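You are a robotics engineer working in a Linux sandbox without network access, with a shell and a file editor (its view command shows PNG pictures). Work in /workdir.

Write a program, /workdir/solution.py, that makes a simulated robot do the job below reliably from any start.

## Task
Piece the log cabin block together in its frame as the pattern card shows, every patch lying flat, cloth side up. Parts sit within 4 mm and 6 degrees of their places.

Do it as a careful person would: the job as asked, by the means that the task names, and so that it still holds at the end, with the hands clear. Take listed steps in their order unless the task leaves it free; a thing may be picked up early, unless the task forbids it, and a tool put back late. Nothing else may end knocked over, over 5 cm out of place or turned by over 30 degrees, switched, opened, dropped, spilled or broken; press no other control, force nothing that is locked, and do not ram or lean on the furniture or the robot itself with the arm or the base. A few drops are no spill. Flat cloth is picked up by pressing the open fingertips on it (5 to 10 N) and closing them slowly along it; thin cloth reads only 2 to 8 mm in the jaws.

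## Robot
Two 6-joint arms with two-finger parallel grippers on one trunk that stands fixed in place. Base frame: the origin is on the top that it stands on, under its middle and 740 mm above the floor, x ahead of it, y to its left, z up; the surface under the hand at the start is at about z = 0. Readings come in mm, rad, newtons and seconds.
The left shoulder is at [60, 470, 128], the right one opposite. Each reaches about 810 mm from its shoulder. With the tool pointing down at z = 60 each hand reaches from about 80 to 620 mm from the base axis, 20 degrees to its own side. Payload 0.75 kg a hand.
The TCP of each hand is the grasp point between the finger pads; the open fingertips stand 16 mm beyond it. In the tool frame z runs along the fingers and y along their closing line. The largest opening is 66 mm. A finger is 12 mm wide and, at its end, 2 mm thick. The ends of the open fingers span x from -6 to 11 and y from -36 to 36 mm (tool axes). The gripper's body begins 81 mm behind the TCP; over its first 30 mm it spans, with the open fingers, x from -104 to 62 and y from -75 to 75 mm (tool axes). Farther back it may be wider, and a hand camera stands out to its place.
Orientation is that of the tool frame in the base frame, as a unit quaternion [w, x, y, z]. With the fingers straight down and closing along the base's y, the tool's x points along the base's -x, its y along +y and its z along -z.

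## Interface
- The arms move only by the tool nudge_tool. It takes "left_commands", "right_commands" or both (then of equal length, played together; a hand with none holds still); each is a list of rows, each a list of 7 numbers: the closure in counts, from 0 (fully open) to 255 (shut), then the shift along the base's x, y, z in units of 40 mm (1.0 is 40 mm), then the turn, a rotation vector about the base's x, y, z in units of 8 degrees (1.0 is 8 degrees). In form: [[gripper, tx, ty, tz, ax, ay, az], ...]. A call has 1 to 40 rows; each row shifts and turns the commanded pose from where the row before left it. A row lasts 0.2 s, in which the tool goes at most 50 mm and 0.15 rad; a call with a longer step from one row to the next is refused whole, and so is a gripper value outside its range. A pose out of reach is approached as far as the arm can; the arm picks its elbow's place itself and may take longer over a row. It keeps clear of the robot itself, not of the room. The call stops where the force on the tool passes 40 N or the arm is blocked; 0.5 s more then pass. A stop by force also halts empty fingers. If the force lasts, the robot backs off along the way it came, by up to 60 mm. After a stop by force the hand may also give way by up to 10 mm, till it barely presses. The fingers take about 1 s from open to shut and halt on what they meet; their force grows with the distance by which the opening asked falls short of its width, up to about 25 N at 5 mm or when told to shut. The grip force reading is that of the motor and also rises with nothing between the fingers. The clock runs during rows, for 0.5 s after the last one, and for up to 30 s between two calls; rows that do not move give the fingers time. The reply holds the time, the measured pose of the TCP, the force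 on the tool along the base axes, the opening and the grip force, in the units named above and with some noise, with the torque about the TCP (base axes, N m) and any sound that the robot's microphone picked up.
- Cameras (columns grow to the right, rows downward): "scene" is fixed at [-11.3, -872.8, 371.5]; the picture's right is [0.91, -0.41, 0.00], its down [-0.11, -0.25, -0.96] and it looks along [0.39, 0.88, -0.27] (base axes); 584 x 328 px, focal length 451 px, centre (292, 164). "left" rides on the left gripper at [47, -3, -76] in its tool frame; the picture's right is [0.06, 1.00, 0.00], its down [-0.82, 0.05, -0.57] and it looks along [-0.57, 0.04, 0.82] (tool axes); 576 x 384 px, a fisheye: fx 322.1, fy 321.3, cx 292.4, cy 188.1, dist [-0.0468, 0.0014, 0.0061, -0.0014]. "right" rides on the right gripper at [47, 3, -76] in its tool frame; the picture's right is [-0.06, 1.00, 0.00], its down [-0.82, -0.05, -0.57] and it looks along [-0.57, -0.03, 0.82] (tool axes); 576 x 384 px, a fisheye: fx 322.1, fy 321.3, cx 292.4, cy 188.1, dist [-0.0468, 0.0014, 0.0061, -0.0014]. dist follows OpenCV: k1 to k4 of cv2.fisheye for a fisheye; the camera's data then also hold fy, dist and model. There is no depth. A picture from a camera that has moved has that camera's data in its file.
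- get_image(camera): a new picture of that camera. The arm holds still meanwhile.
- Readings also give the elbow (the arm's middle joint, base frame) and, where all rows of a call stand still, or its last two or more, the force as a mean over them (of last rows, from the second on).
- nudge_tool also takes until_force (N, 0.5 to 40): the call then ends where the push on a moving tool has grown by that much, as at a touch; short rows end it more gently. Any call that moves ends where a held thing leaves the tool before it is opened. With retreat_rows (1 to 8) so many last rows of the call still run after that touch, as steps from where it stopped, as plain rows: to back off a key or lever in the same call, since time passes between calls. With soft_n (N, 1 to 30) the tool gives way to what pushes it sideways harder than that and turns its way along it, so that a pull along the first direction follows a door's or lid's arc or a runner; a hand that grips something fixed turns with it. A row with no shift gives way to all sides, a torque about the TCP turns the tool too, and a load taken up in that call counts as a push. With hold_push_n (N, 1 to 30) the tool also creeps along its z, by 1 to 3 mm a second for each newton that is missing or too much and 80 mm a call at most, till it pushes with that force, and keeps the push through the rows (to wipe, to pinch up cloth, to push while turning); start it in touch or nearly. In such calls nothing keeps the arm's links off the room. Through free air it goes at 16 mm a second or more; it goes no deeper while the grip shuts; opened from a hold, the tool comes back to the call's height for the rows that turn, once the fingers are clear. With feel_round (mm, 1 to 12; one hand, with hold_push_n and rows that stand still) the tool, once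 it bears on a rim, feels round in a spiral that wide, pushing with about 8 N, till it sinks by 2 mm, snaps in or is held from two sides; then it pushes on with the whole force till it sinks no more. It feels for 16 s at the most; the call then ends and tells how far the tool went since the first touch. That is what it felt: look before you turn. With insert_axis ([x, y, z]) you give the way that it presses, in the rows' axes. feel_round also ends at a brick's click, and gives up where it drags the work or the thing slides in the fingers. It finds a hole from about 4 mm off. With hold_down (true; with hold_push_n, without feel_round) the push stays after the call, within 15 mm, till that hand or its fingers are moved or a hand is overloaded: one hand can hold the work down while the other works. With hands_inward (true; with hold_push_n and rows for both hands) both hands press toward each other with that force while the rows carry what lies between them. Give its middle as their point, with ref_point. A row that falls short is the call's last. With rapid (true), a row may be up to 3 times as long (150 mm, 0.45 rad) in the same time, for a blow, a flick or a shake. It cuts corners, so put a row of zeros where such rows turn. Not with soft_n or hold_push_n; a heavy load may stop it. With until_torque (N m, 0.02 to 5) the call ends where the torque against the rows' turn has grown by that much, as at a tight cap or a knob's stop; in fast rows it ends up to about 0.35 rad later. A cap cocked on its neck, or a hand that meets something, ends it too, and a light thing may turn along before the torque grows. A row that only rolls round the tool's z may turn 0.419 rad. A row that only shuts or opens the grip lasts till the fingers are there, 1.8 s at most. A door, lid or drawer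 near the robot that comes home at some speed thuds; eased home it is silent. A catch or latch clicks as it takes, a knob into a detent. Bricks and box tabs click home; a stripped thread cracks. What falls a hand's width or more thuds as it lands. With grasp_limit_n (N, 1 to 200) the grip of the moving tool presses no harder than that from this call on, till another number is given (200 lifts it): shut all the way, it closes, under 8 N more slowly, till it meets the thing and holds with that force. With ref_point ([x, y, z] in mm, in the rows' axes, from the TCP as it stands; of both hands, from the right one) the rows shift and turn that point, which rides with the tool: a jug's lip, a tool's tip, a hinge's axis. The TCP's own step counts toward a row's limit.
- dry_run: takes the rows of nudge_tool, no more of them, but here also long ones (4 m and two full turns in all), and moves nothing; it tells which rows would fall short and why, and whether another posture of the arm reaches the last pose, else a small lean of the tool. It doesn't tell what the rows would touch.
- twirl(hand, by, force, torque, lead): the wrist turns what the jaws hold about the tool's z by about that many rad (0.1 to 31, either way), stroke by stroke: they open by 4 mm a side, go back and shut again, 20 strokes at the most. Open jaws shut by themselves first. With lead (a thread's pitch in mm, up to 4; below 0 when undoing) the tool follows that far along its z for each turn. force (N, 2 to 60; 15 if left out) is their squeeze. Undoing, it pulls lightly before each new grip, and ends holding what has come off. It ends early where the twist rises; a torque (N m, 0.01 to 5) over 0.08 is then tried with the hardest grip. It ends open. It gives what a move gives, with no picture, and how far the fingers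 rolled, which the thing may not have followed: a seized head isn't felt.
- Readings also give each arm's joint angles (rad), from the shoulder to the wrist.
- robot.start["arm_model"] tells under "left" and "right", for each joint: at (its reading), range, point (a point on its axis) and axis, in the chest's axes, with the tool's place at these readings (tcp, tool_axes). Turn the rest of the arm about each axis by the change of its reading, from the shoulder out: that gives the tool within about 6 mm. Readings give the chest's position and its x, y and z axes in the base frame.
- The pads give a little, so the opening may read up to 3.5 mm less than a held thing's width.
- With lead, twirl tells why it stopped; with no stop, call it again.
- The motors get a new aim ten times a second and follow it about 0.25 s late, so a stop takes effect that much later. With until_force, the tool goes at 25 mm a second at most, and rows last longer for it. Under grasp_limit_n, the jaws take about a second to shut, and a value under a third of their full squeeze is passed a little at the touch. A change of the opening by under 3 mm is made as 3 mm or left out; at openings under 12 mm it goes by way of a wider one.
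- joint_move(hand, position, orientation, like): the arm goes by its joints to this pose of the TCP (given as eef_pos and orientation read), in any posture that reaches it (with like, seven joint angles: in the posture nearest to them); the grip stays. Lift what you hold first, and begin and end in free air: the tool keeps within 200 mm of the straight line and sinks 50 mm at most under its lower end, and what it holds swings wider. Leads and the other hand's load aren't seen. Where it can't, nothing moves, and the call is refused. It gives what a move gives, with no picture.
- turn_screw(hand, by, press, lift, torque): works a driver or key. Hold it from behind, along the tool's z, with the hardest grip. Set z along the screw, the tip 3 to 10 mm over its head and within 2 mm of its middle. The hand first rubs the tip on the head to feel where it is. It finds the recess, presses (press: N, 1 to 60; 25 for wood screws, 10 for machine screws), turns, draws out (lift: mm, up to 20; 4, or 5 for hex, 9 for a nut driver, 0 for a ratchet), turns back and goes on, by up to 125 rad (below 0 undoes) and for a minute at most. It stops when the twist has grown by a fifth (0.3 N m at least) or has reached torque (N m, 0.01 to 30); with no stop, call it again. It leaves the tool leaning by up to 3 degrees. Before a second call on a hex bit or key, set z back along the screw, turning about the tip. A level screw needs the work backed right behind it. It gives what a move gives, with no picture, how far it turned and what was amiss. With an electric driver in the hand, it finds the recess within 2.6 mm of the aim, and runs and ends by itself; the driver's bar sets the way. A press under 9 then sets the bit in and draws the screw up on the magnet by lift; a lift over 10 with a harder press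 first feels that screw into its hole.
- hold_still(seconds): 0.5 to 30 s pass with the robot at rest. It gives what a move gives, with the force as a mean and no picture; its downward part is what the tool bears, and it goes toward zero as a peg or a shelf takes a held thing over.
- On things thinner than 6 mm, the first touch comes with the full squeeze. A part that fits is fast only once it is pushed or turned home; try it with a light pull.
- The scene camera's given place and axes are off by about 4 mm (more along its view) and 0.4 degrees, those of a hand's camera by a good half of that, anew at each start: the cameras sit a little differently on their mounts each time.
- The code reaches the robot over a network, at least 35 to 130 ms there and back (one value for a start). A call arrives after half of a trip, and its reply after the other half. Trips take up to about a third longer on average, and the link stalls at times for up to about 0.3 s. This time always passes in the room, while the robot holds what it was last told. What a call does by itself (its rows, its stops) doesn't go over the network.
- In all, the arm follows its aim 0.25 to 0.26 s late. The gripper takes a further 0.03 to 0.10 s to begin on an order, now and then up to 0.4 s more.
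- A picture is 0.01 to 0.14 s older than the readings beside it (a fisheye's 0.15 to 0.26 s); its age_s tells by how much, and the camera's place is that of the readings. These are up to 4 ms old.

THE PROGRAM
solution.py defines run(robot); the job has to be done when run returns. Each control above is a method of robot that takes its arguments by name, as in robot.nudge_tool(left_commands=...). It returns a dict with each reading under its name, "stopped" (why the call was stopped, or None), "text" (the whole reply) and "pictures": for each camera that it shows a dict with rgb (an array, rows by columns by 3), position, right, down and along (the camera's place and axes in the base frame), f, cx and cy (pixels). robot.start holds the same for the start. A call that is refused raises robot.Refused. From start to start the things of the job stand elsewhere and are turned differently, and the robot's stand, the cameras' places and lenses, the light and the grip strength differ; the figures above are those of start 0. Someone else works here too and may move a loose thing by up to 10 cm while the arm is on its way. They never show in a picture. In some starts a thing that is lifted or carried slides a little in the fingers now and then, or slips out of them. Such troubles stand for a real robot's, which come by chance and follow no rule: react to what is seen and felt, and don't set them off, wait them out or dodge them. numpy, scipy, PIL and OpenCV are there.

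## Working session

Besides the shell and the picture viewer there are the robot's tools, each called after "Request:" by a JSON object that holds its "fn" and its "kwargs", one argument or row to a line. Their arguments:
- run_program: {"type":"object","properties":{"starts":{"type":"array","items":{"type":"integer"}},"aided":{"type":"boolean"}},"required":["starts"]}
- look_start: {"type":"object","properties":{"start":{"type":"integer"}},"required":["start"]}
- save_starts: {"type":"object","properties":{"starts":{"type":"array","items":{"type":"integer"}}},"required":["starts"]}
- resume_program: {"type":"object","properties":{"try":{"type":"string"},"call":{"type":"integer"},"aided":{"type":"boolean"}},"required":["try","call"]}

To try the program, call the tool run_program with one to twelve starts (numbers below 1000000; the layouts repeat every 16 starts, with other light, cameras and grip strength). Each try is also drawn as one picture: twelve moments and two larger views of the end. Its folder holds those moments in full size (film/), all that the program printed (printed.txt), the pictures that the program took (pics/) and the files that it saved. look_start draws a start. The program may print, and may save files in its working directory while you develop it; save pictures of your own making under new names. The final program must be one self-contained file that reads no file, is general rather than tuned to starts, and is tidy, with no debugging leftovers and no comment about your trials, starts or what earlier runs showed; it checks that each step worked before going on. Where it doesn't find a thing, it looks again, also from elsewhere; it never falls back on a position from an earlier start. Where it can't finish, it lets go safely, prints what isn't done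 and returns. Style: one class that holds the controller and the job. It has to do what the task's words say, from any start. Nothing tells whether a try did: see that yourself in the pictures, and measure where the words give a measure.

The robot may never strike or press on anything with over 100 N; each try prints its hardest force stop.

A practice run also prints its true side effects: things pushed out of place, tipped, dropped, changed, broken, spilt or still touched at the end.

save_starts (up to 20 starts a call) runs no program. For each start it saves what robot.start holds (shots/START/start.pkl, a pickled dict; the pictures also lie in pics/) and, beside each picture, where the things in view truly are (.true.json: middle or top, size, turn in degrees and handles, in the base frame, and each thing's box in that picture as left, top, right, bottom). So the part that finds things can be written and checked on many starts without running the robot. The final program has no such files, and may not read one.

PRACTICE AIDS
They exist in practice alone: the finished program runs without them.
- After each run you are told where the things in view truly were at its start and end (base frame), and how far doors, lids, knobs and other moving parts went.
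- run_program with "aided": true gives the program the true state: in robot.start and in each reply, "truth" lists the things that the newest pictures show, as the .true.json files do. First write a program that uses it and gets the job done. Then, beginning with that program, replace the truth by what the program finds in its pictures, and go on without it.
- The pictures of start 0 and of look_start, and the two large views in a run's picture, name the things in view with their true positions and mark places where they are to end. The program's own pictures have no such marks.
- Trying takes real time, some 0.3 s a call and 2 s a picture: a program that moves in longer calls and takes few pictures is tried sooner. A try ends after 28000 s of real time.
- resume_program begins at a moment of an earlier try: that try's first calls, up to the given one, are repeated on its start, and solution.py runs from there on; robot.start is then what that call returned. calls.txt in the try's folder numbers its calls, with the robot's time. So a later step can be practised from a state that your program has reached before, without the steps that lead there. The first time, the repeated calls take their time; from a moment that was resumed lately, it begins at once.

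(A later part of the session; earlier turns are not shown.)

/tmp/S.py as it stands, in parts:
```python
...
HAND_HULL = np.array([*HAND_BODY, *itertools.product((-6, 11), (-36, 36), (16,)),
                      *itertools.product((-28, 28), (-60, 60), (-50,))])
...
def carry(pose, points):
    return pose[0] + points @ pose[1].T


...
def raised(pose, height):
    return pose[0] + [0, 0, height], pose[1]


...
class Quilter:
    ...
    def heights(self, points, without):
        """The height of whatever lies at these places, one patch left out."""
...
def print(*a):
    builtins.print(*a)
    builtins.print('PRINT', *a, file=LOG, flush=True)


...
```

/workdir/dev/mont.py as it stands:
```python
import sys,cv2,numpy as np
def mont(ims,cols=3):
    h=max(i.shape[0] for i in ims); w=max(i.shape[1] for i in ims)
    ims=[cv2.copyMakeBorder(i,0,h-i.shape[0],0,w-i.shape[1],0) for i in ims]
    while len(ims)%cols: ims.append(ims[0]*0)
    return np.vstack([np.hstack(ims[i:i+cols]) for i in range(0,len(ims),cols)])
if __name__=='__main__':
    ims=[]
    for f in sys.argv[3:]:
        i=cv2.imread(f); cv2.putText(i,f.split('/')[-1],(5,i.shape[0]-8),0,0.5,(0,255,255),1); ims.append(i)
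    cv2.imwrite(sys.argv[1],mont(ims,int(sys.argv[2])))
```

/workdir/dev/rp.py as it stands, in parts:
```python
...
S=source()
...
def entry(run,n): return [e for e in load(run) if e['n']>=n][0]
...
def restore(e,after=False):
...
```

```bash
cd /workdir/runs; grep -v -e '  travel' -e '  settle' -e '  glide' 016_start1/say.txt | cut -c1-230 | sed -n '/#16[0-9]\]/,$p' | head -150
```

```text
[310 #161] match r dcam [-0.1 -0.8  0.2] [-1. -0.  0.] sh80 bei:9897 bla:88-- blu:9778 bro:86-9 fra:9477 pin:99-- pur:98--
[312 #163] match r dcam [-0.3  0.   0.1] [-2.  0.  1.] sh79 bei:989- bla:99-9 blu:96-8 bro:---9 fra:6687 pur:-5--
STOP stopped in row 17 (right hand): the held thing left the tool; the commanded pose is now the measured one
PRINT the beige patch slipped out of the fingers
[328 #171]   guesses beige side 0.59[ 451. -110.   22.] cloth 0.61[413. -89.  35.] wood 0.69[415. -90.  35.]
[336 #173]   guesses beige wood 0.36[ 449. -111.   17.] cloth 0.38[ 449. -111.   17.] side 0.49[ 452. -117.   22.]
[336 #174] match r dcam [ 0.3 -0.6 -0.8] [ 2.  2. -1.] sh78 bei:8588 bla:670- blu:--8- bro:-7-- fra:7687 pin:99-- red:--89 tea:-7-8 yel:8888
[343 #176] match r dcam [ 0.1 -1.1 -0.1] [ 2. -1. -1.] sh76 bei:8413 bla:6888 bro:-7-9 fra:8788 ora:68-8 red:9-89 tea:8586 yel:9869
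[352 #178] match r dcam [ 0.6  0.  -0.3] [-1. -1. -1.] sh65 bei:0406 bro:-4-- fra:8787 gre:98-- tea:83-5 yel:888-
[358 #180] match r dcam [ 0.2 -0.3 -0.6] [ 1.  1. -1.] sh79 bei:8788 bla:787- blu:--7- bro:-7-- fra:7787 pin:99-- red:--89 tea:---8 yel:8886
[358 #180] MEASURED beige unknown {'name': 'beige patch strip', 'centre': [406.0, -90.0, 27.0], 'size': [167.0, 27.0, 18.0], 'yaw': -84.0, 'tilt': 7, 'foot_top_z': [8.0, 46.0]}
PRINT the beige patch is not where it should be
[358 #181] match r dcam [ 0.3  0.  -0.3] [ 0.  1. -0.] sh78 bei:8689 bla:784- blu:--7- bro:-7-- fra:7787 pin:99-- red:--89 tea:---8 yel:8886
[364 #183] match r dcam [ 0.2 -1.2 -0.1] [ 2. -1. -0.] sh77 bei:8381 bla:6888 bro:-7-9 fra:8788 ora:68-8 red:9-89 tea:8686 yel:9869
[364 #183]   BELIED beige cloth
[372 #185] match r dcam [ 0.5 -0.2 -0.2] [-1. -2.  0.] sh77 bei:8383 bla:---- bro:-4-- fra:8788 gre:98-- tea:---2 yel:888-
[378 #187] match r dcam [ 0.1 -0.1 -0.7] [ 0.  2. -1.] sh79 bei:8678 bla:788- blu:--7- bro:-7-- fra:7887 pin:99-- red:--89 yel:8888
[378 #187]   BELIED beige cloth
[378 #187] MEASURED beige unknown {'name': 'beige patch strip', 'centre': [406.0, -90.0, 27.0], 'size': [167.0, 27.0, 18.0], 'yaw': -84.0, 'tilt': 7, 'foot_top_z': [8.0, 46.0]}
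PRINT the beige patch is not where it should be
[378 #188] match r dcam [ 0.3  0.  -0.2] [0. 1. 0.] sh77 bei:6679 bla:788- blu:--7- bro:-7-- fra:7887 pin:99-- red:--89 yel:8888
[384 #190] match r dcam [ 0.4 -0.9 -0. ] [ 2. -1. -1.] sh77 bei:7517 bla:6888 bro:-7-9 fra:8788 ora:78-8 red:9-89 tea:8586 yel:9869
[392 #192] match r dcam [ 0.8  0.2 -0. ] [-1. -0. -0.] sh71 bei:3472 bro:-4-- fra:8788 gre:98-- tea:84-6 yel:888-
[398 #194] match r dcam [ 0.4 -0.3 -0.5] [ 0.  2. -0.] sh76 bei:5688 bla:782- blu:--7- bro:-7-- fra:7787 pin:99-- red:--89 tea:---8 yel:8888
[398 #194] MEASURED beige side est [ 448.9 -117.4   17.1] yaw 87.0 tilt 12.3 off [-1.3 -7.6] | true [406.0, -90.0, 27.0] -84.0 tilt 7 err [ 42.9 -27.4  -9.9]
[398 #194] FOUND beige side est [ 448.9 -117.4   17.1] yaw 87.0 tilt 12.3 off [-1.3 -7.6] | true [406.0, -90.0, 27.0] -84.0 tilt 7 err [ 42.9 -27.4  -9.9]
[398 #194] ==== ROLL beige side ('right', np.float64(1.5), array([ 350., -313.,   15.]), np.float64(60.0)) 0.8s
[401 #196] match r dcam [ 0.4 -0.1 -0.2] [ 1.  1. -1.] sh74 bei:6588 bla:683- blu:--7- bro:-7-- fra:7787 pin:9--- red:--89 yel:8888
[403 #198] match r dcam [-0.   0.5  0.1] [-2. -1.  1.] sh75 bei:66-8 bla:58-- bro:-88- fra:6887 red:--89 yel:7888
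PRINT the fingers do not get down round the beige patch
[410 #205] match r dcam [-0.   0.1 -0. ] [-1.  0.  0.] sh76 bei:56-8 bla:58-- bro:-78- fra:5887 red:--79 yel:8788
[416 #207] match r dcam [ 0.1 -0.8 -0.2] [ 1. -2. -0.] sh77 bei:7417 bla:6888 bro:-7-9 fra:8788 ora:78-8 red:9-89 tea:8586 yel:9769
[424 #209] match r dcam [ 0.3  0.1 -0.1] [-1. -1. -0.] sh73 bei:5474 bro:-4-- fra:8788 gre:98-- tea:83-5 yel:888-
[424 #209]   BELIED beige side
[430 #211] match r dcam [ 0.5 -0.5 -0.5] [ 0.  2. -0.] sh76 bei:6588 bla:783- blu:--7- bro:-7-- fra:7787 pin:99-- red:--89 tea:---8 yel:8888
[430 #211] MEASURED beige side est [ 447.6 -117.9   16.6] yaw 88.9 tilt 14.3 off [-2.6 -8.2] | true [405.0, -91.0, 27.0] -84.0 tilt 7 err [ 42.6 -26.9 -10.4]
[430 #211] ==== ROLL beige side ('right', np.float64(2.5), array([ 350., -313.,   15.]), np.float64(60.0)) 0.8s
[438 #213] match r dcam [ 0.8 -0.1 -0.2] [-1.  2. -0.] sh73 bei:7566 bla:488- bro:-5-- fra:8787 ora:88-8 tea:8695 yel:988-
[441 #215] match r dcam [ 0.1 -0.6 -0.1] [-1. -0.  1.] sh63 bei:346- bla:58-- fra:8-88 gre:-7-- tea:8399
PRINT the beige patch is not where it was
[445 #218]   guesses beige side 0.58[ 451. -109.   22.] cloth 0.63[409. -86.  35.] wood 0.73[ 451. -106.   17.]
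[456 #220]   guesses beige wood 0.35[ 450. -111.   17.] cloth 0.39[ 450. -111.   17.] side 0.56[ 450. -117.   22.]
[456 #221] match r dcam [ 0.4 -0.4 -0.5] [1. 1. 2.] sh79 bei:8689 bla:784- blu:--7- bro:-7-- fra:6687 pin:99-- red:--89 tea:-8-8 yel:8888
[463 #223] match r dcam [ 0.1 -0.9  0.1] [ 1. -1. -1.] sh78 bei:8494 bla:6888 bro:-7-9 fra:8788 ora:78-8 red:9-89 tea:8586 yel:9759
[472 #225] match r dcam [ 0.5 -0.3 -0. ] [-1. -1. -0.] sh77 bei:7395 bro:-5-- fra:8788 gre:98-- tea:---4 yel:888-
[472 #225] MEASURED beige wood est [ 450.3 -109.7    4.5] yaw 89.5 tilt 3.3 off [0.1 0.1] | true [405.0, -91.0, 27.0] -84.0 tilt 7 err [ 45.3 -18.7 -22.5]
[472 #225] FOUND beige wood est [ 450.3 -109.7    4.5] yaw 89.5 tilt 3.3 off [0.1 0.1] | true [405.0, -91.0, 27.0] -84.0 tilt 7 err [ 45.3 -18.7 -22.5]
[472 #225] ==== ROLL beige wood None 0.8s
[472 #225] DRAG beige [ 450.83 -109.76   13.45] [12.  0.]
[475 #227] match r dcam [ 0.6 -0.8  0.1] [ 1. -1. -1.] sh70 bei:72-7 bro:-7-- fra:8686
[483 #234] match r dcam [-1.5 -0.8  0.1] [2. 0. 1.] sh76 bei:-7-7 bro:-7-- fra:8687 yel:-65-
[490 #236] match r dcam [-0.9 -0.2 -0. ] [-1.  0. -1.] sh79 bei:-7-8 bla:788- blu:--78 bro:-789 fra:6787 pin:9--- pur:--7- red:--89 tea:---0 yel:7788
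[494 #238] match r dcam [-0.2 -1.1  0.1] [ 1.  1. -1.] sh78 bei:-6-6 bla:6888 bro:-7-9 fra:8788 ora:08-8 red:8-89 tea:8595 yel:8768
[494 #238] MEASURED beige wood est [ 455.8 -107.7   -0.2] yaw 87.7 tilt 1.7 off [5.5 2.2] | true [405.0, -91.0, 27.0] -84.0 tilt 7 err [ 50.8 -16.7 -27.2]
[494 #238] ==== ROLL beige wood None 0.8s
[494 #238] DRAG beige [ 455.9  -107.87    8.84] [12.  0.]
[498 #240] match r dcam [-0.7 -0.8 -0.3] [-0.  1. -0.] sh74 bei:-2-7 bla:6877 bro:-799 fra:7777 tea:68-5
[506 #247] match r dcam [-0.5  0.   0.6] [ 0. -3.  2.] sh74 bei:-6-7 bla:6887 bro:-799 fra:7787 red:--7- tea:89-5 yel:-53-
[514 #249] match r dcam [-0.2 -0.6  0.1] [ 1.  0. -0.] sh73 bei:-1-- bro:-5-- fra:8688 tea:8695 yel:8789
[519 #251] match r dcam [-0.1 -0.2 -0. ] [0. 2. 2.] sh71 bei:-4-7 bla:58-9 bro:-8-9 fra:5686 tea:85-7 yel:888-
[525 #253] match r dcam [-0.4 -0.9  0.2] [ 2.  1. -1.] sh78 bei:-8-- bla:6889 bro:-7-9 fra:8788 ora:-8-8 red:8-79 tea:8595 yel:8758
[525 #253] MEASURED beige unknown {'name': 'beige patch strip', 'centre': [404.0, -91.0, 27.0], 'size': [167.0, 27.0, 18.0], 'yaw': -84.0, 'tilt': 7, 'foot_top_z': [8.0, 46.0]}
PRINT the beige patch is not where it should be
[528 #255]   guesses beige cloth 0.61[ 330. -109.   17.] wood 0.67[412. -90.  35.] side 0.68[ 316. -110.   22.]
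[534 #257]   guesses beige cloth 0.66[ 326. -105.   17.] side 0.69[ 309. -112.   22.] wood 0.72[ 326. -105.   17.]
[534 #258] match r dcam [-0.6 -0.1  0.2] [-0.  1. -1.] sh76 bei:6783 bla:7888 blu:857- bro:76-9 fra:7788 red:8689 tea:86-7 yel:9878
[543 #260] match r dcam [ 0.4 -1.3  0. ] [ 2. -0. -1.] sh72 bei:43-3 bla:7888 blu:8678 bro:-8-6 fra:8688 pur:87-- tea:8687
[554 #263] match r dcam [-0.9 -0.8 -0. ] [ 1. -2. -1.] sh75 bei:3381 bla:77-4 bro:-6-8 fra:8588 ora:89-- red:9759 tea:8785 yel:9898
[560 #265] match r dcam [-0.4 -0.5  0.2] [-0.  0.  2.] sh76 bei:6643 bla:6858 blu:8678 bro:-7-9 fra:5687 pin:99-- pur:88-- red:8589 tea:85-7 yel:98-7
[560 #265] MEASURED beige unknown {'name': 'beige patch strip', 'centre': [404.0, -91.0, 27.0], 'size': [167.0, 27.0, 18.0], 'yaw': -84.0, 'tilt': 7, 'foot_top_z': [8.0, 46.0]}
PRINT the beige patch is not where it should be
[560 #266] match r dcam [-0.5 -0.5  0.2] [-0. -0.  2.] sh76 bei:6784 bla:7859 blu:8678 bro:77-9 fra:5687 pin:99-- pur:88-- red:8589 tea:85-7 yel:98-8
[566 #268] match r dcam [-0.3 -0.8 -0.2] [-0.  3. -2.] sh65 bei:3100 bla:9888 blu:8469 bro:88-9 fra:8888 gre:-7-- tea:-29-
[578 #271] match r dcam [-0.4 -0.8 -0.2] [1. 0. 1.] sh75 bei:4613 bla:8695 bro:-7-8 fra:8777 gre:-8-- ora:89-- red:9759 tea:8786 yel:8888
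[585 #273] match r dcam [-1.  -0.1  0.1] [-1. -1. -1.] sh76 bei:4683 bla:7859 blu:8678 bro:-7-8 fra:6687 pin:99-- pur:88-- red:8588 tea:86-7 yel:98--
[585 #273] MEASURED beige unknown {'name': 'beige patch strip', 'centre': [404.0, -91.0, 27.0], 'size': [167.0, 27.0, 18.0], 'yaw': -84.0, 'tilt': 7, 'foot_top_z': [8.0, 46.0]}
PRINT the beige patch is not where it should be
[585 #274] match r dcam [-0.2  0.2 -0. ] [ 0. -1.  0.] sh77 bei:7749 bla:7859 blu:8678 bro:-7-8 fra:5687 pin:99-- pur:88-- red:8588 tea:86-7 yel:98--
[591 #276] match r dcam [ 0.1 -1.  -0.2] [ 2.  1. -1.] sh76 bei:6488 bla:7888 blu:8678 bro:-8-5 fra:7888 pur:-7-- tea:8787
[602 #279] match r dcam [-0.3 -0.5  0.1] [ 1. -0. -1.] sh76 bei:4307 bla:7695 bro:-8-8 fra:8688 ora:89-- red:9759 tea:8786 yel:9898
[609 #281] match r dcam [-0.9 -0.2  0.4] [-1. -0. -0.] sh77 bei:7759 bla:7889 blu:8678 bro:-7-9 fra:6687 pin:99-- pur:88-- red:8589 tea:86-7 yel:98-7
[609 #281] MEASURED beige wood est [ 325.4 -108.8   11.2] yaw 87.5 tilt 4.6 | true [404.0, -91.0, 27.0] -84.0 tilt 7 err [-78.6 -17.8 -15.8]
[609 #281] FOUND beige wood est [ 325.4 -108.8   11.2] yaw 87.5 tilt 4.6 | true [404.0, -91.0, 27.0] -84.0 tilt 7 err [-78.6 -17.8 -15.8]
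[609 #281] ==== ROLL beige wood ('right', np.float64(0.8), array([ 300., -313.,   16.]), np.float64(30.0)) 1.0s
[612 #283] match r dcam [-0.1 -0.1  0.1] [-0. -1. -0.] sh77 bei:7758 bla:6889 blu:8678 bro:-7-9 fra:7687 pin:8--- pur:88-- red:8688 tea:86-7 yel:98-7
[614 #285] match r dcam [-0.5 -0.3  0.1] [-2.  0. -1.] sh76 bei:46-8 bla:58-- blu:865- bro:-8-9 fra:--88 red:8678
PRINT the beige patch measures 0.0 mm between the fingers
[624 #292]   guesses beige cloth 0.59[ 336. -112.   26.] wood 0.61[ 328. -109.   17.] side 0.67[ 314. -110.   22.]
[635 #294]   guesses beige cloth 0.38[ 327. -108.   17.] wood 0.58[ 327. -108.   17.] side 0.65[ 310. -108.   22.]
[635 #295] match r dcam [-0.  -0.1  0.2] [-0.  3. -0.] sh78 bei:6788 bla:7888 bro:-5-9 fra:8888 ora:-8-8 tea:8694
[644 #297] match r dcam [-0.5  0.8  0.3] [-1.  1. -2.] sh77 bei:5458 bla:777- bro:-7-- fra:8478 red:8788 tea:879- yel:98--
[644 #297]   BELIED beige cloth
[649 #299] match r dcam [-0.4 -0.2 -0.3] [-1.  3. -1.] sh73 bei:2788 bla:7869 blu:8578 bro:-8-9 fra:3687 pur:97-- yel:--8-
[649 #299]   BELIED beige cloth
[660 #302] match r dcam [-0.6 -0.8  0.2] [1. 0. 1.] sh76 bei:560- bla:5887 bro:-8-9 cre:98-- fra:8788 gre:98-- ora:987- tea:868-
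[660 #302] MEASURED beige unknown {'name': 'beige patch strip', 'centre': [403.0, -91.0, 27.0], 'size': [167.0, 27.0, 18.0], 'yaw': -84.0, 'tilt': 7, 'foot_top_z': [8.0, 46.0]}
PRINT the beige patch is not where it should be
[660 #303] match r dcam [-0.6 -1.   0.2] [1. 1. 1.] sh78 bei:6798 bla:5887 bro:-7-9 cre:98-- fra:8788 gre:98-- ora:987- tea:868-
[667 #305] match r dcam [-0.4  0.6  0.2] [-1.  1. -1.] sh73 bei:5351 bla:765- bro:-7-8 fra:7478 red:8788 tea:879- yel:98--
[672 #307] match r dcam [-0.6 -0.1 -0.4] [-1.  2.  0.] sh73 bei:3781 bla:7878 blu:8678 bro:-8-9 fra:5677 pur:98-- yel:--6-
[672 #307] MEASURED beige wood est [ 324.9 -106.2   11.8] yaw 87.5 tilt 10.1 | true [403.0, -91.0, 27.0] -84.0 tilt 7 err [-78.1 -15.2 -15.2]
[672 #307] FOUND beige wood est [ 324.9 -106.2   11.8] yaw 87.5 tilt 10.1 | true [403.0, -91.0, 27.0] -84.0 tilt 7 err [-78.1 -15.2 -15.2]
[672 #307] ==== ROLL beige wood ('right', np.float64(1.5), array([ 300., -313.,   16.]), np.float64(30.0)) 1.0s
[676 #309] match r dcam [-0.5 -0.2 -0. ] [-1. -0.  0.] sh76 bei:6481 bla:6889 blu:8678 bro:-7-9 fra:7587 pin:9--- pur:88-- red:8789 tea:86-7 yel:98-6
[679 #311] match r dcam [-0.3 -0.4  0.3] [-1. -0. -0.] sh70 bei:43-1 bla:58-- blu:855- bro:-8-9 fra:--88 red:8678
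PRINT the beige patch is not where it was
[683 #314]   guesses beige cloth 0.59[ 334. -113.   17.] wood 0.70[ 334. -113.   17.] side 0.74[ 311. -111.   22.]
[694 #316]   guesses beige cloth 0.38[ 326. -108.   17.] wood 0.57[ 326. -108.   17.] side 0.63[ 309. -107.   22.]
[694 #317] match r dcam [ 0.3 -0.2  0.1] [-0.  1. -0.] sh78 bei:7698 bla:7888 bro:-6-9 fra:8888 ora:-8-- tea:868-
[703 #319] match r dcam [0.2 0.7 0.2] [-1.  2. -1.] sh72 bei:4371 bla:757- bro:-6-- fra:8578 red:8788 tea:878- yel:98--
[709 #321] match r dcam [-0.6  0.2 -0.3] [-0.  2.  0.] sh69 bei:2582 bla:7878 blu:8678 bro:-8-9 fra:4677 pur:98-- yel:--8-
[709 #321]   BELIED beige cloth
[719 #324] match r dcam [-0.4 -0.8  0. ] [1. 0. 1.] sh77 bei:6585 bla:5887 bro:-7-9 cre:98-- fra:8788 gre:98-- ora:987- tea:868-
[719 #324]   BELIED beige cloth
[719 #324] MEASURED beige unknown {'name': 'beige patch strip', 'centre': [403.0, -91.0, 27.0], 'size': [167.0, 27.0, 18.0], 'yaw': -84.0, 'tilt': 7, 'foot_top_z': [8.0, 46.0]}
PRINT the beige patch is not where it should be
[719 #325] match r dcam [ 0.  -0.1 -0. ] [ 0. -0.  0.] sh78 bei:7788 bla:5887 bro:-7-9 cre:98-- fra:7788 gre:98-- ora:986- tea:868-
[726 #327] match r dcam [-0.5  0.8  0.2] [-1.  1. -1.] sh74 bei:4382 bla:775- bro:-7-8 fra:8578 red:8788 tea:879- yel:88--
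[732 #329] match r dcam [-0.6 -0.   0. ] [-1.  1. -1.] sh70 bei:2581 bla:7878 blu:8678 bro:-8-9 fra:3677 pur:98-- yel:-77-
[742 #332] match r dcam [-0.5 -0.8 -0.2] [ 0. -0. -0.] sh78 bei:6698 bla:5886 bro:77-9 cre:98-- fra:8788 gre:98-- ora:987- tea:868-
[742 #332] MEASURED beige wood est [ 325.1 -105.4   14.9] yaw 86.3 tilt 6.8 | true [403.0, -91.0, 27.0] -84.0 tilt 7 err [-77.9 -14.4 -12.1]
[742 #332] FOUND beige wood est [ 325.1 -105.4   14.9] yaw 86.3 tilt 6.8 | true [403.0, -91.0, 27.0] -84.0 tilt 7 err [-77.9 -14.4 -12.1]
[742 #332] ==== ROLL beige wood ('right', np.float64(0.7), array([ 300., -313.,   16.]), np.float64(30.0)) 1.6s
[752 #334] match r dcam [-0.7 -0.4  0. ] [-0. -1.  0.] sh77 bei:5574 bla:6859 blu:8678 bro:-7-9 fra:7587 pin:9--- pur:88-- red:8789 tea:86-7 yel:98-8
[755 #336] match r dcam [-0.2 -0.1  0.4] [-1.  1. -1.] sh73 bei:34-0 bla:58-- blu:865- bro:-8-9 fra:--88 pur:88-- red:8779
PRINT the beige patch is not where it was
[759 #339]   guesses beige cloth 0.47[ 329. -108.   17.] side 0.61[ 311. -110.   22.] wood 0.67[ 327. -113.   17.]
[764 #341]   guesses beige side 0.58[ 310. -111.   22.] cloth 0.66[ 327. -104.   17.] wood 0.74[ 327. -104.   17.]
[764 #342] match r dcam [-0.3 -0.4  0.1] [-0.  2. -1.] sh76 bei:6688 bla:7888 blu:857- bro:-6-9 fra:7788 red:8689 tea:86-7 yel:9878
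[772 #344] match r dcam [-0.4 -0.4  0.1] [-0.  1. -1.] sh76 bei:4816 bla:8888 blu:836- bro:87-9 fra:8-88 pur:976- red:8679
[782 #347] match r dcam [-0.4 -0.5 -0.3] [ 1. -1. -1.] sh75 bei:4402 bla:7795 bro:-7-8 fra:8787 gre:-7-- ora:89-- red:9759 tea:8786 yel:9898
[790 #349] match r dcam [-0.5 -0.3  0.1] [ 0. -1.  0.] sh77 bei:4768 bla:7859 blu:8678 bro:-7-9 fra:7688 pin:99-- pur:88-- red:8789 tea:86-7 yel:98--
[790 #349] MEASURED beige side est [ 310.8 -108.7   10.2] yaw 93.7 tilt 12.0 | true [403.0, -91.0, 27.0] -84.0 tilt 7 err [-92.2 -17.7 -16.8]
[790 #349] FOUND beige side est [ 310.8 -108.7   10.2] yaw 93.7 tilt 12.0 | true [403.0, -91.0, 27.0] -84.0 tilt 7 err [-92.2 -17.7 -16.8]
[790 #349] ==== ROLL beige side None 1.0s
[790 #349] DRAG beige [ 308.41 -107.26   23.39] [10.39 -6.  ]
[793 #351] match r dcam [-0.3 -0.1  0.4] [-1. -0. -1.] sh73 bei:34-7 bla:78-9 blu:8558 bro:-7-8 fra:9488 red:8779
[801 #358] match r dcam [-0.  -0.1  0.1] [-1.  1.  1.] sh72 bei:36-8 bla:58-9 blu:866- bro:-7-9 fra:9688 red:8679 yel:-7--
[807 #360] match r dcam [ 0.3 -0.6 -0.1] [-1.  3. -1.] sh72 bei:4707 bla:7888 blu:8469 bro:87-9 fra:8888 gre:-7-- tea:-28-
[818 #363] match r dcam [-0.1 -0.7 -0.2] [ 1. -0. -1.] sh75 bei:5511 bla:7698 bro:-7-8 fra:8777 gre:-8-- ora:89-- red:9759 tea:8786 yel:9788
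[825 #365] match r dcam [-0.4 -0.3  0.1] [ 0. -0. -0.] sh74 bei:2477 bla:7889 blu:8678 bro:-7-9 fra:7687 pin:99-- pur:88-- red:8788 tea:86-8 yel:98--
[825 #365] MEASURED beige unknown {'name': 'beige patch strip', 'centre': [403.0, -91.0, 27.0], 'size': [167.0, 27.0, 18.0], 'yaw': -84.0, 'tilt': 7, 'foot_top_z': [8.0, 46.0]}
PRINT the beige patch is not where it should be
[828 #367]   guesses beige cloth 0.54[ 328. -112.   26.] wood 0.66[ 328. -112.   26.] side 0.72[ 311. -125.   30.]
[833 #369]   guesses beige side 0.59[ 311. -111.   22.] cloth 0.66[ 328. -105.   17.] wood 0.74[ 328. -105.   17.]
[833 #370] match r dcam [-0.4 -0.   0. ] [ 1.  0. -1.] sh76 bei:6678 bla:7888 blu:857- bro:-6-9 fra:7788 red:8589 tea:86-7 yel:8878
[840 #372] match r dcam [-0.1 -0.3  0.2] [1. 2. 1.] sh77 bei:5876 bla:8888 blu:826- bro:-8-9 fra:8-88 pur:975- red:8579
[851 #375] match r dcam [-0.4 -0.4 -0.2] [ 1. -1.  0.] sh75 bei:5401 bla:7695 bro:-8-8 fra:8877 gre:-8-- ora:89-- red:9758 tea:8786 yel:98-8
[858 #377] match r dcam [-0.8 -0.1  0.3] [ 1. -2.  2.] sh78 bei:5778 bla:7889 blu:8678 bro:67-9 fra:7687 pin:99-- pur:88-- red:8789 tea:86-7 yel:98--
[858 #377] MEASURED beige side est [ 307.9 -108.3    6. ] yaw 92.8 tilt 4.5 | true [403.0, -91.0, 27.0] -84.0 tilt 7 err [-95.1 -17.3 -21. ]
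```

```bash
cd /workdir/runs; grep -n STOP 016_start1/say.txt; n=$(grep -n 'STOP.*force' 016_start1/say.txt | head -1 | cut -d: -f1); sed -n "$((n-22)),$((n+14))p" 016_start1/say.txt | cut -c1-250; ls 016_start1 016_start1/film | head -40
```

```text
98:STOP stopped in row 2 (right hand): the force on the tool passed its limit at 45 N (the readings are from after the stop); the commanded pose is now the measured one
176:STOP stopped in row 17 (right hand): the held thing left the tool; the commanded pose is now the measured one
[120 #50] match l dcam [-0.1  0.2 -0.2] [ 1.  0. -0.] sh73 bei:9688 bla:4--- blu:5869 pin:8998
[120 #50] MEASURED beige cloth est [436.6 248.4   9. ] yaw 165.6 tilt 0.0 | true [430.0, 248.0, 9.0] -14.0 tilt 0 err [6.6 0.4 0. ]
[120 #50] FOUND beige cloth est [436.6 248.4   9. ] yaw 165.6 tilt 0.0 | true [430.0, 248.0, 9.0] -14.0 tilt 0 err [6.6 0.4 0. ]
[120 #50] ==== ROLL white cloth ('right', np.float64(0.7), array([ 450., -376.,   16.]), np.float64(30.0)) 0.8s
[127 #51]   travel l [301. 471. 259.] err [1.1 1.5 1.4] [-1. -1.  3.]
[130 #52]   travel r [ 250. -251.  123.] err [-0.5 -0.  -1.5] [ 0. -0. -2.]
[130 #53] match r dcam [ 0.2  0.1 -0.1] [-1.  1. -1.] sh81 bro:59-6 cre:9879 fra:8887 gre:--8- ora:08-- tea:9788 whi:9998
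[132 #54]   travel r [ 307. -245.   55.] err [-1.1  3.2  1.4] [ 6. -5.  2.]
[132 #55] match r dcam [ 0.  -0.2 -0.2] [-0. -1. -0.] sh68 bro:69-- fra:8887 tea:8788 whi:012-
PRINT the white patch is not where it was
[132 #55] ==== ROLL brown cloth ('right', np.float64(0.1), array([ 300., -376.,   16.]), np.float64(30.0)) 0.8s
[137 #57]   travel r [ 218. -336.  149.] err [ 2.1 -0.8  0.2] [ 0. -1. -5.]
[137 #58] match r dcam [ 0.3 -0.  -0.4] [-0.  0.  1.] sh85 bro:8895 fra:8888 gre:-8-9 ora:98-- tea:876-
[139 #59]   travel r [ 285. -351.   54.] err [ 0.8 -1.   0.1] [ 1. -5.  2.]
[139 #60] match r dcam [-0.2 -0.3 -0.1] [-1.  0.  1.] sh83 bro:889- cre:9889 fra:-3-7 ora:98--
[141 #61]   settle True (1.6 1.3 0.5|1)
[143 #63]   settle True (0.1 0.8 0.9|2) (-1.1 0.3 -0.0|2)
[149 #66]   travel r [ 294. -364.   81.] err [-1.8 -0.7  0.3] [-6.  2. -6.]
[149 #67] match r dcam [ 0.1 -0.3  0.6] [-2. -1. -0.] sh80 bro:87-8 gre:9--8 ora:88-- tea:8-0-
[149 #67] WATCH brown cloth est [ 298.5 -376.7   72. ] yaw 29.5 tilt 52.1 held [ 1.9 -0.1 16.8] | true [293.0, -376.0, 72.0] 29.0 tilt 52 err [ 5.5 -0.7 -0. ]
[151 #68]   settle True (0.9 0.7 0.9|-1)
[154 #71]   settle False (1.4 0.3 5.1|6) (1.7 0.6 4.8|6) (1.8 0.8 4.2|4)
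STOP stopped in row 2 (right hand): the force on the tool passed its limit at 45 N (the readings are from after the stop); the commanded pose is now the measured one
PRINT the right arm stopped in row 2 (right hand): the force on the tool passed its limit at 45 N (the readings are from after the stop); the commanded pose is now the measured one
[162 #74]   travel r [ 167. -136.   80.] err [-0.1  2.6 -0.7] [ 8.  6. -9.]
[164 #76]   settle True (-0.2 2.4 1.3|-3) (-0.2 0.9 -0.7|-4)
[165 #77]   settle True (-0.3 0.8 -0.5|-1)
[169 #80] ==== black right cost 0.3 lay lean -5 [ 5.35  0.   16.47] 46.0 [282. -96.  17.] 0.5s
[172 #81]   travel r [290.  -8. 161.] err [1.  0.5 0.3] [-3.  4. -3.]
[172 #82] match r dcam [-0.3 -0.2 -0. ] [ 2. -1.  0.] sh78 bei:89-- bla:878- blu:8578 bro:-9-8 fra:8877 pin:89-- pur:8787 yel:9798
[176 #83]   travel r [263.  62.  51.] err [ 0.8 -0.6 -2.3] [ 2. -2. -0.]
[176 #84] match r dcam [ 0.1 -0.1 -0.7] [-1. -0. -1.] sh81 bla:88-9 blu:855- fra:--88
[178 #85]   settle True (-1.0 -1.2 -1.7|3)
[179 #86]   settle True (-0.7 0.4 0.1|-2)
[186 #89]   travel r [283. -90.  80.] err [-1.3  0.1  2. ] [2. 3. 4.]
[186 #90] match r dcam [ 0.1 -0.4  0.3] [ 0. -1.  1.] sh79 bla:68-8 blu:665- bro:89-- fra:2-78
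[186 #90] WATCH black cloth est [283.8 -96.9  64.6] yaw 90.0 tilt 0.7 held [ 4.9 -0.  16.8] | true [278.0, -95.0, 62.0] -90.0 tilt 0 err [ 5.8 -1.9  2.6]
016_start1:
calls.txt
film
film.png
log.pkl
pics
printed.txt
say.txt
solution.py

016_start1/film:
00_0s.png
01_62s.png
02_112s.png
03_176s.png
04_282s.png
05_456s.png
06_635s.png
07_884s.png
08_1099s.png
09_1355s.png
10_1590s.png
11_1935s.png
```

```bash
cd /workdir/dev; cat > y1.py <<'EOF'
from rp import *
e=entry('16.1',67); q,v=restore(e)
for k,t in e['truth'].items(): print(k,t['centre'],t.get('yaw'),t.get('tilt'))
p=q.P['brown']; arm=p.holder
tool=q.tool(arm); tool=S.raised(tool,-(72-16))
pts=S.carry(tool,S.HAND_HULL); i=np.argsort(pts[:,2])[:12]
print(np.c_[S.HAND_HULL[i],pts[i],q.heights(pts[i],p)].round())
e=entry('16.1',82); print(e['truth']['white'],e['truth']['green'],e['truth']['orange'])
EOF
python3 y1.py
```

```text
red [397.0, 136.0, 9.0] -163.0 0
cream [248.0, -490.0, 9.0] 178.0 0
yellow [477.0, 89.0, 9.0] -42.0 0
green [329.0, -507.0, 9.0] -2.0 0
teal [449.0, -271.0, 9.0] 76.0 0
pink [384.0, 367.0, 9.0] 5.0 0
white [247.0, -264.0, 9.0] -4.0 0
blue [240.0, 196.0, 9.0] 133.0 0
purple [213.0, 335.0, 9.0] -29.0 0
orange [511.0, -489.0, 9.0] -105.0 0
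beige [430.0, 248.0, 9.0] -14.0 0
brown [293.0, -376.0, 72.0] 29.0 52
black [261.0, 63.0, 9.0] -3.0 0
block [360.0, -95.0, 9.0] -90.0 0
pattern [675.0, -101.0, 133.0] -94.0 0
peg [335.0, 830.0, 12.0] -90.0 0
[[  -6.   36.   16.  294. -353.  -13.   -0.]
 [  11.   36.   16.  279. -361.  -13.   -0.]
 [ -28.   60.  -50.  280. -284.    8.   -0.]
 [ -22.   77.  -72.  262. -262.    8.   -0.]
 [  22.   77.  -72.  223. -284.    9.   -0.]
 [  28.   60.  -50.  232. -311.    9.   -0.]
 [ -22.   77. -100.  251. -243.   25.   -0.]
 [ -22.   55.  -72.  268. -274.   26.   -0.]
 [  22.   77. -100.  213. -264.   26.   -0.]
 [  22.   55.  -72.  230. -295.   26.   -0.]
 [ -22.   55. -100.  258. -254.   43.   -0.]
 [ -22.   33.  -72.  275. -286.   43.   -0.]]
{'name': 'white patch strip', 'centre': [249.0, -263.0, 9.0], 'size': [111.0, 27.0, 18.0], 'yaw': -4.0, 'tilt': 0, 'foot_top_z': [0.0, 18.0]} {'name': 'green patch strip', 'centre': [329.0, -507.0, 9.0], 'size': [55.0, 27.0, 18.0], 'yaw': -2.0, 'tilt': 0, 'foot_top_z': [0.0, 18.0]} {'name': 'orange patch strip', 'centre': [511.0, -489.0, 9.0], 'size': [139.0, 27.0, 18.0], 'yaw': -105.0, 'tilt': 0, 'foot_top_z': [0.0, 18.0]}
```

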